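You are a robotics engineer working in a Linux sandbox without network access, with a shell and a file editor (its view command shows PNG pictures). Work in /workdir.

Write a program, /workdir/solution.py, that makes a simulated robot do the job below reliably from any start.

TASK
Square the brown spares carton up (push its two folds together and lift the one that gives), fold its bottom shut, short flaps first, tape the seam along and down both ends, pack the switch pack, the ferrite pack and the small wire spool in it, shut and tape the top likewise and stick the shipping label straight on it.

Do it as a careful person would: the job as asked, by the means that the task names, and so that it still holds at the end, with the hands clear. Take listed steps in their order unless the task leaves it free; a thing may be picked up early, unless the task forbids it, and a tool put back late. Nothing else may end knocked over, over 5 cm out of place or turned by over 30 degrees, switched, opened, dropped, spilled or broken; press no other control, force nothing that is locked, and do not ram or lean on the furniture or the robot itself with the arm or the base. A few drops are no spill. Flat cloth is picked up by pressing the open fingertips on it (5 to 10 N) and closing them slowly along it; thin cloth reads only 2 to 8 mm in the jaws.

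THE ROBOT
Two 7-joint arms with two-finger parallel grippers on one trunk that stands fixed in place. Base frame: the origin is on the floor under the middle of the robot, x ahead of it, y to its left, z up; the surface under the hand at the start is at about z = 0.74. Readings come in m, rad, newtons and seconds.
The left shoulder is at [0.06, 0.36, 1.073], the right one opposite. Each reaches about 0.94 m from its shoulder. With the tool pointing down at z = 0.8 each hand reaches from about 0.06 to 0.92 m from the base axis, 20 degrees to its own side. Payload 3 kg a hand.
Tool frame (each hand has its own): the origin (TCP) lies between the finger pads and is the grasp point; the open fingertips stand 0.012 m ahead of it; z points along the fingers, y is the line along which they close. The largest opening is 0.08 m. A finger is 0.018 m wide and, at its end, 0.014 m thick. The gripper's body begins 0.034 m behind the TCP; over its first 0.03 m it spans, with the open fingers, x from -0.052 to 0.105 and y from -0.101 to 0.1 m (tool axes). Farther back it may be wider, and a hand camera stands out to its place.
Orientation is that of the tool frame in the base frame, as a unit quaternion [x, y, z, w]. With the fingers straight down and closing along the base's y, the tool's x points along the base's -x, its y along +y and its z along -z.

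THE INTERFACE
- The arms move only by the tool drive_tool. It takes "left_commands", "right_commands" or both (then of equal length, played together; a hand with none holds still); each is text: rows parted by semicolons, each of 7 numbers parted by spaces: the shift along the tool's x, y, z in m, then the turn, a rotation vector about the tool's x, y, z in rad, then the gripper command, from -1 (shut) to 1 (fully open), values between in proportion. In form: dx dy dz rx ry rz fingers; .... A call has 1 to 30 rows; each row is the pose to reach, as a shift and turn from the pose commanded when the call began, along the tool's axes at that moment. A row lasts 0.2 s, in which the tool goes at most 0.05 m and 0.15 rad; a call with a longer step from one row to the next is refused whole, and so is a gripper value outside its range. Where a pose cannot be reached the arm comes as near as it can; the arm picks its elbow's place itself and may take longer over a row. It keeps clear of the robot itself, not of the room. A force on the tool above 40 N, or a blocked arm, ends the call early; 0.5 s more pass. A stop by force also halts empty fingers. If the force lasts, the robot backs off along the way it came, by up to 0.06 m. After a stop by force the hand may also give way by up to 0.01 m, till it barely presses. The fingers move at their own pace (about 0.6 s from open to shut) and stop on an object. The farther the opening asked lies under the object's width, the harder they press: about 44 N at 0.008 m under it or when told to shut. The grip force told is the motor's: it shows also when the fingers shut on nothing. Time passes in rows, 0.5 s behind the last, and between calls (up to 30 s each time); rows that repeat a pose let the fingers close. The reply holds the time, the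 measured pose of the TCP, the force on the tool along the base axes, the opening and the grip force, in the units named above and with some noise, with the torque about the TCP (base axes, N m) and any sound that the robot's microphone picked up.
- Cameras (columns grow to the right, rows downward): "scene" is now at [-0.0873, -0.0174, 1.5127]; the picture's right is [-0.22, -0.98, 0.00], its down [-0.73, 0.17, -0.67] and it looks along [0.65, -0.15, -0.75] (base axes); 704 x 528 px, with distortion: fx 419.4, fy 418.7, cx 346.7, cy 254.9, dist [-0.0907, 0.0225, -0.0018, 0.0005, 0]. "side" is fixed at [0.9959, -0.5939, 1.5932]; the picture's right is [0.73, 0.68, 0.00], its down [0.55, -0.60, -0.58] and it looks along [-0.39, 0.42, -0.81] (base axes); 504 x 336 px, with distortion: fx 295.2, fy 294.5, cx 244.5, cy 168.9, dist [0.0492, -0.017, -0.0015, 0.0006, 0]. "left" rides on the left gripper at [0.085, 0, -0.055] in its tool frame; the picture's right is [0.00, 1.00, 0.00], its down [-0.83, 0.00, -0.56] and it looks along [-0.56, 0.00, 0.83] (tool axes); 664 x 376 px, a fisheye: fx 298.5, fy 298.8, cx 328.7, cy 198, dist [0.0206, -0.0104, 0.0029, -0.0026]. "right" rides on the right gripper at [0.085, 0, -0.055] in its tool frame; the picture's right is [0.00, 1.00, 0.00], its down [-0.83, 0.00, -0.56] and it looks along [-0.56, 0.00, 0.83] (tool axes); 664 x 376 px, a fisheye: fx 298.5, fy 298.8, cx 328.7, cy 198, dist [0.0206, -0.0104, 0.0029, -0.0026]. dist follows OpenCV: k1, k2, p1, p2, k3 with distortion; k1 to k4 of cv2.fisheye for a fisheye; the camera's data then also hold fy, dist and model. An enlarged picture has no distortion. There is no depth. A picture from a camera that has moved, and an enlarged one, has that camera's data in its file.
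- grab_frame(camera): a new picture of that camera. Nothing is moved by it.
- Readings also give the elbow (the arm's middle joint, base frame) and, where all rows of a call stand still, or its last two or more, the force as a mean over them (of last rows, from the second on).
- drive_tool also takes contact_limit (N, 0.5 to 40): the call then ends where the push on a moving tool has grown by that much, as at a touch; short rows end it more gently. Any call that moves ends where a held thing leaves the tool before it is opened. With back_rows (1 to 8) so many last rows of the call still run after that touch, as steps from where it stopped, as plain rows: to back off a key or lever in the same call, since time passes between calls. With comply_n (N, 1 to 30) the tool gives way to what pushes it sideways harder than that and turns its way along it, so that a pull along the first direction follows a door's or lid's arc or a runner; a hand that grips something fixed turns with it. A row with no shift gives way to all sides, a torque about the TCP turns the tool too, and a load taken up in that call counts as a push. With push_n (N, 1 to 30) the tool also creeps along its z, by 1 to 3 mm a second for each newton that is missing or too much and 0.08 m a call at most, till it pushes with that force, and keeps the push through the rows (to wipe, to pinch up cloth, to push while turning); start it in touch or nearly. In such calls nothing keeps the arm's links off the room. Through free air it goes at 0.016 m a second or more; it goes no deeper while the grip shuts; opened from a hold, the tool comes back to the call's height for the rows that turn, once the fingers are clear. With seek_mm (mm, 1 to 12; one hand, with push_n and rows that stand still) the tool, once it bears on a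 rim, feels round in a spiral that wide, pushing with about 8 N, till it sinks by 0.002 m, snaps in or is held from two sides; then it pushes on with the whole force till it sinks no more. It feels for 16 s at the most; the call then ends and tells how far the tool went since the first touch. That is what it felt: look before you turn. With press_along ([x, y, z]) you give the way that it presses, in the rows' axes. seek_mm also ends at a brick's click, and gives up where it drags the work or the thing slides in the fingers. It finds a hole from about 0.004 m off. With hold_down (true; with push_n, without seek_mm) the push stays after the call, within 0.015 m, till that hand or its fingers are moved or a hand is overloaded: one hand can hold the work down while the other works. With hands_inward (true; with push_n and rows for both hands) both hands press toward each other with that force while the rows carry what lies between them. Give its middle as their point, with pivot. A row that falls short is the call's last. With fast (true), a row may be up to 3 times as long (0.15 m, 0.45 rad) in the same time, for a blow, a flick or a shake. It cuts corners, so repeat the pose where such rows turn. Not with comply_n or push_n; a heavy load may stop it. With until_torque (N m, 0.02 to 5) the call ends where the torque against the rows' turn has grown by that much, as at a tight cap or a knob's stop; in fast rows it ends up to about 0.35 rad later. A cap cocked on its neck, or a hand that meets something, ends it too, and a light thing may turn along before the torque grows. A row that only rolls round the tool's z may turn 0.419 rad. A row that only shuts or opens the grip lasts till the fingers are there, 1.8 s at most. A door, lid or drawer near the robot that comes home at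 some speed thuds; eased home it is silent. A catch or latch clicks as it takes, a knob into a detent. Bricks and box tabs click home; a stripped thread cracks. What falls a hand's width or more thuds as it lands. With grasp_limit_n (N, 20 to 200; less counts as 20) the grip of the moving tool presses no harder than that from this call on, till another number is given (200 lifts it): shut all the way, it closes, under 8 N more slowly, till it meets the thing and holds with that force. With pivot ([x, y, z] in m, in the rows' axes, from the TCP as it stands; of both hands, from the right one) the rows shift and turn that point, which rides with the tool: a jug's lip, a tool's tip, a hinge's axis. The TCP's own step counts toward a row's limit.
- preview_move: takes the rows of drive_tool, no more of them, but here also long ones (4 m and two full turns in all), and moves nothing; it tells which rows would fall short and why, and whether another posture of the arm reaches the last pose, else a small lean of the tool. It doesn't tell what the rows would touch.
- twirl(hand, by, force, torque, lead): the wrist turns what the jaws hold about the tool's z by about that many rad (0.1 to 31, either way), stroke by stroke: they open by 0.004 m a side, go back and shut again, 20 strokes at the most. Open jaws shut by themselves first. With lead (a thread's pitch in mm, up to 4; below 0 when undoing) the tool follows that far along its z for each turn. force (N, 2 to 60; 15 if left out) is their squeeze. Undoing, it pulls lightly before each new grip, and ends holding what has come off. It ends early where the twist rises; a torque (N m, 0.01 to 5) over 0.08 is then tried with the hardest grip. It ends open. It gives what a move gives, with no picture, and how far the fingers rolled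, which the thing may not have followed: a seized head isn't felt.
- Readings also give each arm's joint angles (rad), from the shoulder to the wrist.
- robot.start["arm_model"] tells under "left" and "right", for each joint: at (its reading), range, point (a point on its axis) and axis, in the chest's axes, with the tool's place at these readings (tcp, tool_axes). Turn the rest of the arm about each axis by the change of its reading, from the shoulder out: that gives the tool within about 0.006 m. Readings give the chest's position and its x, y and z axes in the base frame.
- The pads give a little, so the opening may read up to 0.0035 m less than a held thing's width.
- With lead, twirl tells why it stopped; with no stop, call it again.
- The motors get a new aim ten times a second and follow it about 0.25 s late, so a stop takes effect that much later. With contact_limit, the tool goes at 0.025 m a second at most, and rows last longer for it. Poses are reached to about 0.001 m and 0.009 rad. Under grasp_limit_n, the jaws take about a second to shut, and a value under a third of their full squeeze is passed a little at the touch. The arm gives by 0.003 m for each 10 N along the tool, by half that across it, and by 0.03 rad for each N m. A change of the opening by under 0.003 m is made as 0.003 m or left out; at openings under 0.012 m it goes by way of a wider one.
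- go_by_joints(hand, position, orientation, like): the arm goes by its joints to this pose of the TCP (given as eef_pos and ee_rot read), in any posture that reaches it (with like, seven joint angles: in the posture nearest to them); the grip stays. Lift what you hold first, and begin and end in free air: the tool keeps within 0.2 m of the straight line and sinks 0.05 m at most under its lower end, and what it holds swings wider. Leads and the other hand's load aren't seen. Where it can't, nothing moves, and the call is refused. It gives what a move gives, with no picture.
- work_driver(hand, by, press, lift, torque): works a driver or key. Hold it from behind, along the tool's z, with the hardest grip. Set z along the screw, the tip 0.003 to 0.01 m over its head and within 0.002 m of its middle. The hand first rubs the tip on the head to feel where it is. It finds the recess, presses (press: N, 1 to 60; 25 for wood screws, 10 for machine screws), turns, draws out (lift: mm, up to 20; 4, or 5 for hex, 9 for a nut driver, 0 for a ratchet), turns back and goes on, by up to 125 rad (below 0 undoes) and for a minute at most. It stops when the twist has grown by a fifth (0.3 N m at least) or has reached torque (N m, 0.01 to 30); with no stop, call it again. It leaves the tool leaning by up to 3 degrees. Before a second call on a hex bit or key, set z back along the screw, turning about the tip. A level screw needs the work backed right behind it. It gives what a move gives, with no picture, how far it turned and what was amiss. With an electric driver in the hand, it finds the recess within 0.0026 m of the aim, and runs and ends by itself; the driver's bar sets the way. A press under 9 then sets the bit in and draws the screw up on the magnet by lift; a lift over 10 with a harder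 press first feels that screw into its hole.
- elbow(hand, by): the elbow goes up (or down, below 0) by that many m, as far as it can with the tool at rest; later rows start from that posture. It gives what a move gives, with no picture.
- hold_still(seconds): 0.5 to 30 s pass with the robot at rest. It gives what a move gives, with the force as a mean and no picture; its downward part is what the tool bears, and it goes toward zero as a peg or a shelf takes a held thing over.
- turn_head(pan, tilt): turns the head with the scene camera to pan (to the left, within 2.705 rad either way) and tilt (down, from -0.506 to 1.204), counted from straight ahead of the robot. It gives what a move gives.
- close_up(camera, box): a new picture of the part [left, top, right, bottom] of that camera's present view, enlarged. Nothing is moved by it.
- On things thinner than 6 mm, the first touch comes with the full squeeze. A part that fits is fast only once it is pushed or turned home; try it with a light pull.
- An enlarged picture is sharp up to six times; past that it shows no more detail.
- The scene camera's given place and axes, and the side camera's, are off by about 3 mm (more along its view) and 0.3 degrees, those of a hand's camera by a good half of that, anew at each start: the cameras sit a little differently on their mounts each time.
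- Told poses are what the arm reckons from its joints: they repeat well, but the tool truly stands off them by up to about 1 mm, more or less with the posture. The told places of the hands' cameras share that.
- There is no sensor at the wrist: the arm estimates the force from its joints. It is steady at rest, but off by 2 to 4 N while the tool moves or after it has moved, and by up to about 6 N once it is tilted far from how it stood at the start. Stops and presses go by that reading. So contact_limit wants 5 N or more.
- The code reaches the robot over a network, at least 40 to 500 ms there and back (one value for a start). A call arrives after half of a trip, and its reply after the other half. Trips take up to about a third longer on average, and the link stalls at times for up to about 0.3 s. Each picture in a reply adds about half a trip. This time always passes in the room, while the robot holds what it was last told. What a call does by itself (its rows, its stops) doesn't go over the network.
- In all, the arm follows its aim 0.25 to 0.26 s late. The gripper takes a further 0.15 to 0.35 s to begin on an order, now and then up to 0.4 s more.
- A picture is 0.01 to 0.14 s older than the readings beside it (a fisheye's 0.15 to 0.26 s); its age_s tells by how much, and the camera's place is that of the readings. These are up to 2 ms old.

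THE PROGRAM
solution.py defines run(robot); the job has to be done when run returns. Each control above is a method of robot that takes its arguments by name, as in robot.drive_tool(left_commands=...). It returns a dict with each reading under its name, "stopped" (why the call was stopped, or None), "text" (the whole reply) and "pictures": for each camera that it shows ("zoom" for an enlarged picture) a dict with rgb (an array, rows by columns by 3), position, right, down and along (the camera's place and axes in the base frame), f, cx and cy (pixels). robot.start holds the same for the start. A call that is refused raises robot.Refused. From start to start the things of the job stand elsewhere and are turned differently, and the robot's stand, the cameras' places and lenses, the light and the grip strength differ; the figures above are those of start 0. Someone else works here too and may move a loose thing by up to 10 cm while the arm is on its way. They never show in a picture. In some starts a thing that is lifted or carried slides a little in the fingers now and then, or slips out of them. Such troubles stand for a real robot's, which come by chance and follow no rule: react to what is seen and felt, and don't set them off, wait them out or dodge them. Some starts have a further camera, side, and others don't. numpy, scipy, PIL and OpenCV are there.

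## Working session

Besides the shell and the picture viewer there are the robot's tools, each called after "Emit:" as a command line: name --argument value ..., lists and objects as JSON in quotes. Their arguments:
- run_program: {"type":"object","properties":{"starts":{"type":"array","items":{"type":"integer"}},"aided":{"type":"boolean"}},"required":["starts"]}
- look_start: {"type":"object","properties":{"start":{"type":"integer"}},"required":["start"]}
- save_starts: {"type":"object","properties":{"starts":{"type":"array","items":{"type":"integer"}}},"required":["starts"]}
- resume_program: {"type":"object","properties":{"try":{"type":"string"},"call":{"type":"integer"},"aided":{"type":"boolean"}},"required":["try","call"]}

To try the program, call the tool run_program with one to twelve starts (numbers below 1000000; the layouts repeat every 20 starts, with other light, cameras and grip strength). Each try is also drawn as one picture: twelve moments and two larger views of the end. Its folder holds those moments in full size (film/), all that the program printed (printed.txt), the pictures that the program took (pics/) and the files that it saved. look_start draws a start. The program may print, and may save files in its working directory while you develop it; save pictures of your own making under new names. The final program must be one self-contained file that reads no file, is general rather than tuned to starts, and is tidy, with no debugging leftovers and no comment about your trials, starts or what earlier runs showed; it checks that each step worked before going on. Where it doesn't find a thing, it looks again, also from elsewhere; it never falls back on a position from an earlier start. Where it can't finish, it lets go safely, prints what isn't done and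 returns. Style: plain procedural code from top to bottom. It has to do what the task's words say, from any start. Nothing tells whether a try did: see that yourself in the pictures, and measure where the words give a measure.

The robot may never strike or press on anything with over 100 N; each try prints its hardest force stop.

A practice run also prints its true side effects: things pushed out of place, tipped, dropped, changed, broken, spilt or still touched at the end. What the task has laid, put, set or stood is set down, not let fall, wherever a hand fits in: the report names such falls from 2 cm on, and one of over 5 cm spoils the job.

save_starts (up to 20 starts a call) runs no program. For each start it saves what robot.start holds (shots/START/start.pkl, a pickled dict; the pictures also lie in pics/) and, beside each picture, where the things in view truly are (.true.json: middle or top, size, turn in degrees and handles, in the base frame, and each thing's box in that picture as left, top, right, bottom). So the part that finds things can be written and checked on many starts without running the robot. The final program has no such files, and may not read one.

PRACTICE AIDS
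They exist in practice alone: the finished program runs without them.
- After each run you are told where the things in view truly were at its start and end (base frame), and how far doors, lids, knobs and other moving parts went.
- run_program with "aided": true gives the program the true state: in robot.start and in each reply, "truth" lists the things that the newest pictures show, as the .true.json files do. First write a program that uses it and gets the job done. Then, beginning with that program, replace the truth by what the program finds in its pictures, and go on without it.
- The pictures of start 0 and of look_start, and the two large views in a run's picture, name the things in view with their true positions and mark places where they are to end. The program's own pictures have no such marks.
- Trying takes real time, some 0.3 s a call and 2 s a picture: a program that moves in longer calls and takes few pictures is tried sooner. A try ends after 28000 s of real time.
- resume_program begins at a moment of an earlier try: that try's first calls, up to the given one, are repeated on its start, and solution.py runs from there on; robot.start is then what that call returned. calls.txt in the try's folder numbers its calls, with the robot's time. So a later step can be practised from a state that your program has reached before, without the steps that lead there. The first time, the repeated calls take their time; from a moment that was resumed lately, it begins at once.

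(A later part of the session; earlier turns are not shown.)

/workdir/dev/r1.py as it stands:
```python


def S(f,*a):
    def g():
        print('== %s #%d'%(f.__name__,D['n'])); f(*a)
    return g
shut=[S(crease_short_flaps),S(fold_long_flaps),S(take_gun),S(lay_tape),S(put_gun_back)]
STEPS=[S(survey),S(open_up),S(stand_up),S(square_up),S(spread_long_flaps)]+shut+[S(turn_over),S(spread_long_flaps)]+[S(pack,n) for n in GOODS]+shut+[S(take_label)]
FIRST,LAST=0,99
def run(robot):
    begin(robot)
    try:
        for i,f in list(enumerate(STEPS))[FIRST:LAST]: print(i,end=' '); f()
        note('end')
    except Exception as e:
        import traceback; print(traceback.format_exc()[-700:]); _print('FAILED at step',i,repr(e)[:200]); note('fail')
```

View /workdir/pics/a.png

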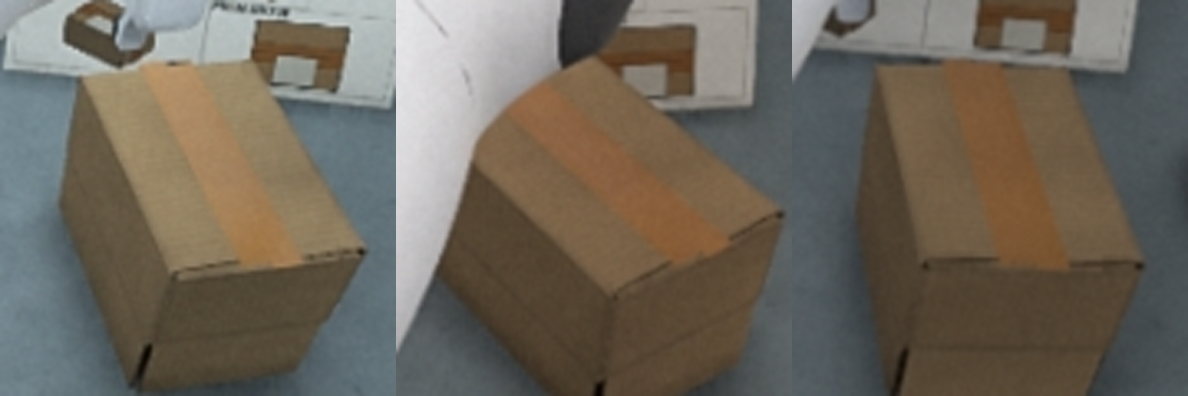

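```bash
cd /workdir; cat mk2.sh; wc -l dev/p1_motion.py dev/p2_vision.py dev/p3_job.py dev/aided.py dev/dbg.py dev/r1.py dev/x3.py
```

```text
#!/bin/bash
# mk2.sh exp.py ["python tail"]
cd /workdir; cat dev/p1_motion.py dev/p2_vision.py dev/p3_job.py dev/aided.py dev/dbg.py dev/$1 > solution.py
echo "$2" >> solution.py
python3 -c "import ast;ast.parse(open('solution.py').read())"
  368 dev/p1_motion.py
  250 dev/p2_vision.py
  451 dev/p3_job.py
   47 dev/aided.py
   72 dev/dbg.py
   16 dev/r1.py
   20 dev/x3.py
 1224 total
```

```bash
cd /workdir; cat dev/p1_motion.py
```

```text
"""Sets up, tapes, packs, closes and labels the brown spares carton with two arms."""
import itertools

import cv2
import numpy as np
from scipy.optimize import least_squares
from scipy.spatial.transform import Rotation

X, Y, Z = np.eye(3)
HANDS = ('left', 'right')
SIDE = {'left': 1, 'right': -1}
OTHER = {'left': 'right', 'right': 'left'}
TABLE = 0.74

# The carton, from hinge to hinge; its rim stands high while it rests on its top flaps.
HALF_LENGTH, HALF_WIDTH, FLAP, SKIN = 0.1117, 0.0767, 0.075, 0.00175
HIGH_RIM, LOW_RIM, TALL = 0.167, 0.091, 0.169

state = {}  # the robot, its last reply, and what each hand was last told
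room = {}   # where the things of the job were last seen
box = {}    # the carton's foot point, axes (x along the seam) and rim height


# ---------------------------------------------------------------- geometry

def vec(*values):
    return np.array(values, float)


def unit(v):
    return np.asarray(v, float) / np.linalg.norm(v)


def rot(axis, degrees):
    return Rotation.from_rotvec(unit(axis) * np.radians(degrees)).as_matrix()


def sincos(degrees):
    return np.sin(np.radians(degrees)), np.cos(np.radians(degrees))


def bearing(v):
    return np.degrees(np.arctan2(v[1], v[0]))


def wrap(angle, period=360):
    return (angle + period / 2) % period - period / 2


def tool(fingers, closing):
    z = unit(fingers)
    y = unit(closing - z * (closing @ z))
    return np.stack([np.cross(y, z), y, z], 1)


def lean(camera_side, degrees=0, toward=None):
    """Fingers down with the camera on the given side; the wrist then leans toward a level direction."""
    toward = camera_side if toward is None else toward
    return rot(np.cross(Z, toward), degrees) @ tool(-Z, np.cross(-Z, camera_side))


def turn_between(a, b):
    return cv2.Rodrigues(a.T @ b)[0].ravel()


def mix(a, b, share):
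    return a[0] + (b[0] - a[0]) * share, a[1] @ cv2.Rodrigues(turn_between(a[1], b[1]) * share)[0]


def shifted(pose, by):
    return pose[0] + by, pose[1]


def up(pose, by):
    return shifted(pose, by * Z)


def back(pose, by):
    return shifted(pose, -by * pose[1][:, 2])


def on_box(*point):
    return box['foot'] + box['axes'] @ vec(*point)


def placed(pose):
    return on_box(*pose[0]), box['axes'] @ pose[1]


# ---------------------------------------------------------------- moving the hands

def call(name, **arguments):
    reply = getattr(state['robot'], name)(**arguments)
    if 'left_eef_pos' in reply:
        state['reply'] = reply
    return reply


def reading(hand, name):
    return np.array(state['reply'][hand + '_' + name])


def pose_of(hand):
    return reading(hand, 'eef_pos'), Rotation.from_quat(reading(hand, 'ee_rot')).as_matrix()


def force(hand):
    return reading(hand, 'ft_force')


def aim(hand):
    return state['aim'][hand]


def play(paths, grips=None, slack=0.008, **options):
    """Drives the hands through their poses, one row a pose."""
    state['grip'].update(grips or {})
    count = max(len(path) for path in paths.values())
    for first in range(0, count, 30):
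        commands, ends = {}, {}
        for hand, path in paths.items():
            rows = (path + path[-1:] * count)[first:min(count, first + 30)]
            origin, axes = aim(hand)
            commands[hand + '_commands'] = ';'.join(
                ' '.join('%.5f' % v for v in [*axes.T @ (p - origin), *turn_between(axes, r), state['grip'][hand]])
                for p, r in rows)
            ends[hand] = rows[-1]
        reply = call('drive_tool', **commands, **options)
        state['aim'].update(ends)
        state['heard'] += ''.join(line for line in reply['text'].split('\n') if 'heard' in line)
        missed = max(np.linalg.norm(aim(hand)[0] - pose_of(hand)[0]) for hand in paths)
        if reply['stopped'] or ('out of reach' in reply['text'] and missed > slack):
            state['aim'].update({hand: pose_of(hand) for hand in HANDS})
            if reply['stopped'] and 'contact_limit' in options:
                return reply
            raise RuntimeError('a move ended early (%s)' % (reply['stopped'] or 'out of reach'))
    for hand in paths:
        (point, axes), free = pose_of(hand), np.linalg.norm(force(hand)) < 5.5
        if free and np.linalg.norm(turn_between(aim(hand)[1], axes)) > 0.03:
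            state['aim'][hand] = point, axes
        elif 'push_n' in options or (free and np.linalg.norm(aim(hand)[0] - point) > 0.0025):
            state['aim'][hand] = point, aim(hand)[1]
    return reply


def legs(goals, step, turn):
    """The hands' ways with equally many poses each, and the number of steps that each leg takes."""
    count = max(len(way) for way in goals.values())
    ways = {hand: way + way[-1:] * (count - len(way)) for hand, way in goals.items()}
    steps = [max(max(np.linalg.norm(way[i + 1][0] - way[i][0]) / step,
                     np.linalg.norm(turn_between(way[i][1], way[i + 1][1])) / turn, 1e-6) for way in ways.values())
             for i in range(count - 1)]
    return ways, np.array(steps)


def go(goals, grips=None, step=0.045, **options):
    """Moves the hands together through their lists of poses, easing in and out."""
    ways, steps = legs({hand: [aim(hand)] + way for hand, way in goals.items()}, step, 0.14 * min(1, step / 0.02) ** 0.5)
    ends = np.r_[0, np.cumsum(steps)]
    pace = [0.5] + [1.0] * max(0, int(np.ceil(ends[-1] - 1.2))) + [0.5, 0.2]
    marks = np.cumsum(pace) / sum(pace) * ends[-1]
    leg = np.clip(np.searchsorted(ends, marks) - 1, 0, len(steps) - 1)
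    return play({hand: [mix(way[i], way[i + 1], (mark - ends[i]) / steps[i]) for i, mark in zip(leg, marks)]
                 for hand, way in ways.items()}, grips, **options)


def move(hand, *poses, grip=None, **options):
    return go({hand: list(poses)}, None if grip is None else {hand: grip}, **options)


def set_grips(grips, **options):
    return play({hand: [aim(hand)] * 2 for hand in grips}, grips, **options)


def bear_down(hand, newtons):
    """The hand presses down where it is, and keeps pressing till it is next moved."""
    way = [float(v) for v in aim(hand)[1].T @ -Z]
    play({hand: [aim(hand)] * 8}, push_n=newtons, press_along=way, hold_down=True)


# ---------------------------------------------------------------- choosing the arms' postures

# Each link's length, offset and twist (modified Denavit-Hartenberg), and its shape as rods with a radius.
LINKS = [(0, 0.333, 0), (0, 0, -1), (0, 0.316, 1), (0.0825, 0, 1), (-0.0825, 0.384, -1), (0, 0, 1), (0.088, 0, 1)]
SENSE = {'left': vec(-1, 1, -1, -1, -1, -1, -1), 'right': vec(1, 1, 1, -1, 1, -1, 1)}
RODS = [(0, (0, 0, -.2), (0, 0, -.05), .075), (1, (0, 0, -.06), (0, 0, .06), .075),
        (2, (0, 0, -.22), (0, 0, -.07), .06), (3, (0, 0, -.06), (0, 0, .06), .06), (4, (0, 0, -.31), (0, 0, -.21), .06),
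        (4, (0, .08, -.2), (0, .08, -.06), .028), (4, (0, .04, 0), (0, .08, 0), .048), (5, (0, 0, -.03), (0, 0, .012), .048),
        (6, (0, 0, -.04), (0, 0, .07), .044), (7, (0, -.08, -.07), (0, .08, -.07), .028),
        (7, (-.036, 0, -.068), (.094, 0, -.07), .018)]
BALLS = np.array([(link, *p, radius) for link, a, b, radius in RODS
                  for p in np.linspace(a, b, 2 + int(np.linalg.norm(np.subtract(a, b)) / 0.04))])


def link_frames(hand, angles):
    """The frames of the seven links and of the tool, for each row of joint angles."""
    angles = angles * SENSE[hand] + vec(0, 0, 0, 0, 0, np.pi, -SIDE[hand] * np.pi / 4)
    frame, frames = np.eye(4), []
    frame[:3, 3] = 0.06, 0.36 * SIDE[hand], 0.74
    for (length, offset, twist), angle in zip(LINKS, angles.T):
        c, s, level = np.cos(angle), np.sin(angle), 1 - abs(twist)
        link = np.zeros((len(angle), 4, 4))
        link[:, 0, 0], link[:, 0, 1], link[:, 1, 0], link[:, 1, 1] = c, -s, s * level, c * level
        link[:, 2, 0], link[:, 2, 1] = s * twist, c * twist
        link[:, :3, 2], link[:, :, 3] = (0, -twist, level), (length, -offset * twist, offset * level, 1)
        frame = frame @ link
        frames.append(frame)
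    flange = np.eye(4)
    flange[:3, :3], flange[2, 3] = rot(Z, -135 * SIDE[hand]), 0.207
    return np.stack(frames + [frame @ flange], 1)


def reach(hand, angles, pose, rounds):
    """Takes each posture to the pose by the least joint motion, as the arm does; also gives the miss."""
    for _ in range(rounds):
        frames = link_frames(hand, angles)
        tcp = frames[:, 7, :3, 3]
        miss = np.c_[pose[0] - tcp, Rotation.from_matrix(pose[1] @ frames[:, 7, :3, :3].transpose(0, 2, 1)).as_rotvec()]
        axes = frames[:, :7, :3, 2] * SENSE[hand][:, None]
        gain = np.concatenate([np.cross(axes, tcp[:, None] - frames[:, :7, :3, 3]), axes], 2)
        change = (gain @ np.linalg.solve(gain.transpose(0, 2, 1) @ gain + 1e-4 * np.eye(6), miss[..., None]))[..., 0]
        angles = angles + change * np.minimum(1, 0.4 / (abs(change).max(1, keepdims=True) + 1e-9))
    return angles, np.linalg.norm(miss[:, :3], axis=1)


def arm_balls(hand, angles):
    frames = link_frames(hand, angles)[:, BALLS[:, 0].astype(int)]
    return (frames[..., :3, :3] @ BALLS[:, 1:4, None])[..., 0] + frames[..., :3, 3]


def room_gap(points):
    """How far the points lie from the things on the table, the carton and the instruction board."""
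    local = (points - box['foot']) @ box['axes']
    carton = np.linalg.norm(np.maximum(abs(local) - vec(0.12, 0.12, box['top']), 0), axis=-1)
    board = (room['back'] - points[..., 0]) * 0.94 + (points[..., 2] - TABLE) * 0.34
    return np.minimum(np.minimum(points[..., 2] - TABLE - 0.05, carton), np.maximum(board, points[..., 2] - TABLE - 0.27))


def lack(value, wanted):
    return (np.maximum(0, wanted - value) / wanted) ** 2


def follow(hand, angles, way):
    """Follows the way from each posture; gives the postures on it and a cost for all that gets tight."""
    limits = state['limits']
    trail, cost = [], np.zeros((5, len(angles)))
    for pose in way:
        before = angles
        angles, miss = reach(hand, angles, pose, 3)
        margin = np.minimum(angles - limits[:, 0], limits[:, 1] - angles).min(1)
        links = abs(BALLS[:, 0] - 3.5) < 2
        gap = (room_gap(arm_balls(hand, angles)[:, links]) - BALLS[links, 4]).min(1)
        cost = np.maximum(cost, [lack(margin, 0.3) + 4 * lack(margin, 0.15), lack(gap, 0.04), lack(0.9 - abs(angles - before).max(1), 0.6),
                                 np.minimum(miss / 0.002, 10) ** 2, 0.3 * lack(angles[:, 5] + 0.5, 0.8) + lack(angles[:, 3] - 0.47, 0.5)])
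        trail.append(angles)
    return np.array(trail), cost.sum(0)


def postures(hand, pose):
    """The arm's different postures that reach the pose."""
    seeds = np.array([(-0.8 * roll, 0.2, roll, 2.2, twist, 0.9, spin)
                      for roll in np.linspace(-1.8, 1.8, 10) for twist in (-1.3, 0, 1.3) for spin in (-2.6, -0.8, 1.0)])
    angles, miss = reach(hand, seeds, pose, 25)
    limits, found = state['limits'], []
    angles[:, 6] = wrap(angles[:, 6] - limits[6].mean(), 2 * np.pi) + limits[6].mean()
    for q in angles[(miss < 0.001) & (np.minimum(angles - limits[:, 0], limits[:, 1] - angles).min(1) > 0.1)]:
        if all(abs(q - other).max() > 0.15 for other in found):
            found.append(q)
    return np.array(found).reshape(-1, 7)


def dense(goals):
    ways, steps = legs(goals, 0.05, 0.2)
    return {hand: way[:1] + [mix(a, b, share) for a, b, n in zip(way, way[1:], np.ceil(steps).astype(int))
                             for share in np.arange(1, n + 1) / n] for hand, way in ways.items()}


def aloft(pose):
    """The pose raised so that the whole hand clears the carton."""
    low = min((pose[1] @ vec(*p))[2] for p in [(0, 0, .012), (.11, 0, -.055), (-.052, 0, -.05), (0, .1, -.034), (0, -.1, -.034)])
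    return up(pose, max(0, TABLE + max(box['top'], 0.1) + 0.02 + state['load'] - low - pose[0][2]))


def parked(hand, axes):
    return vec(0.45, 0.3 * SIDE[hand], 1.17), axes


def lookout(hand, *point):
    """A pose from which the hand's camera looks in on the carton, drawn toward the shoulder where that is far."""
    point, axes = placed((vec(*point), lean(SIDE[hand] * Y)))
    away = point - vec(0.06, 0.36 * SIDE[hand], point[2])
    return point - unit(away) * max(0, np.linalg.norm(away) - 0.68), axes


def crossing(hand, start, goal, paired):
    """The way over the top; hands that go together turn while they are well apart."""
    start, goal = aloft(start), aloft(goal)
    apart = [shifted(pose, max(0, 0.17 - SIDE[hand] * (pose[0] - box['foot'])[1]) * SIDE[hand] * Y) for pose in (start, goal)]
    return [start] + (apart if paired else []) + [goal]


def plan(goals, alone=False):
    """The least cost of following the ways, and for each hand the posture to begin from (None: as it stands)."""
    work, options = dense(goals), {}
    for hand in HANDS:
        now = reading(hand, 'joint angles')[None]
        if hand not in goals:
            options[hand] = [(0, None, now)]
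            continue
        entry, rest = work[hand][0], parked(hand, work[hand][0][1])
        options[hand] = []
        for angles, start in ((now, aim(hand)), (postures(hand, rest), rest)):
            if len(angles):
                lead = dense({hand: [start] + crossing(hand, start, entry, len(goals) > 1) + [entry]})[hand]
                trail, cost = follow(hand, angles, lead + work[hand])
                cost += 0.02 * abs(trail[-1, :, 2]) + (0 if angles is now else 0.1)
                options[hand] += [(cost[i], None if angles is now else angles[i], trail[-len(work[hand]):, i])
                                  for i in np.argsort(cost)[:10]]
    balls = {hand: [arm_balls(hand, trail[::2]) for _, _, trail in options[hand]] for hand in HANDS}
    best = (np.inf, {})
    for (left, a), (right, b) in itertools.product(*(zip(options[hand], balls[hand]) for hand in HANDS)):
        if left[0] + right[0] < best[0]:
            gaps = np.linalg.norm(a[:, :, None] - b[:, None], axis=-1) - BALLS[:, 4] - BALLS[:, 4, None]
            cost = left[0] + right[0] + (0 if alone else 2 * lack(gaps.min(), 0.05))
            if cost < best[0]:
                best = cost, {'left': left[1], 'right': right[1]}
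    return best


def easiest(goals_for, choices):
    """The first choice whose ways the arms follow with ease, or else the best of them."""
    costs = {}
    for choice in choices:
        costs[choice] = plan(goals_for(*choice))[0]
        if costs[choice] < 0.5:
            break
    return min(costs, key=costs.get)


def by_joints(hand, pose, like):
    call('go_by_joints', hand=hand, position=[float(v) for v in pose[0]], like=[float(v) for v in like],
         orientation=[float(v) for v in Rotation.from_matrix(pose[1]).as_quat()])
    state['aim'][hand] = pose


def rise(hands):
    """Takes the hands straight up till they clear the carton, and on toward their own sides."""
    go({hand: [aloft(aim(hand)), mix(aloft(aim(hand)), parked(hand, aim(hand)[1]), 0.7)] for hand in hands}, slack=0.1)


def bring(goals, grips=None):
    """Brings the hands over the top to the first pose of their ways, in postures that suit the whole ways."""
    starts = plan(goals)[1]
    changed = [hand for hand in goals if starts[hand] is not None]
    if changed:
        rise(changed)
    for hand in changed:
        by_joints(hand, parked(hand, goals[hand][0][1]), starts[hand])
    go({hand: crossing(hand, aim(hand), way[0], len(goals) > 1) + way[:1] for hand, way in goals.items()}, grips)


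def clear_away(*hands):
    """Takes free hands up and out to their sides, where they hide and hinder nothing."""
    for hand in hands:
        aside = vec(0.4, 0.6 * SIDE[hand], 1.15), lean(-X)
        if np.linalg.norm(aim(hand)[0] - aside[0]) > 0.02:
            rise([hand])
            by_joints(hand, aside, [-0.6, -0.45, 0.0, 2.32, 0.0, 1.27, -0.6])
```

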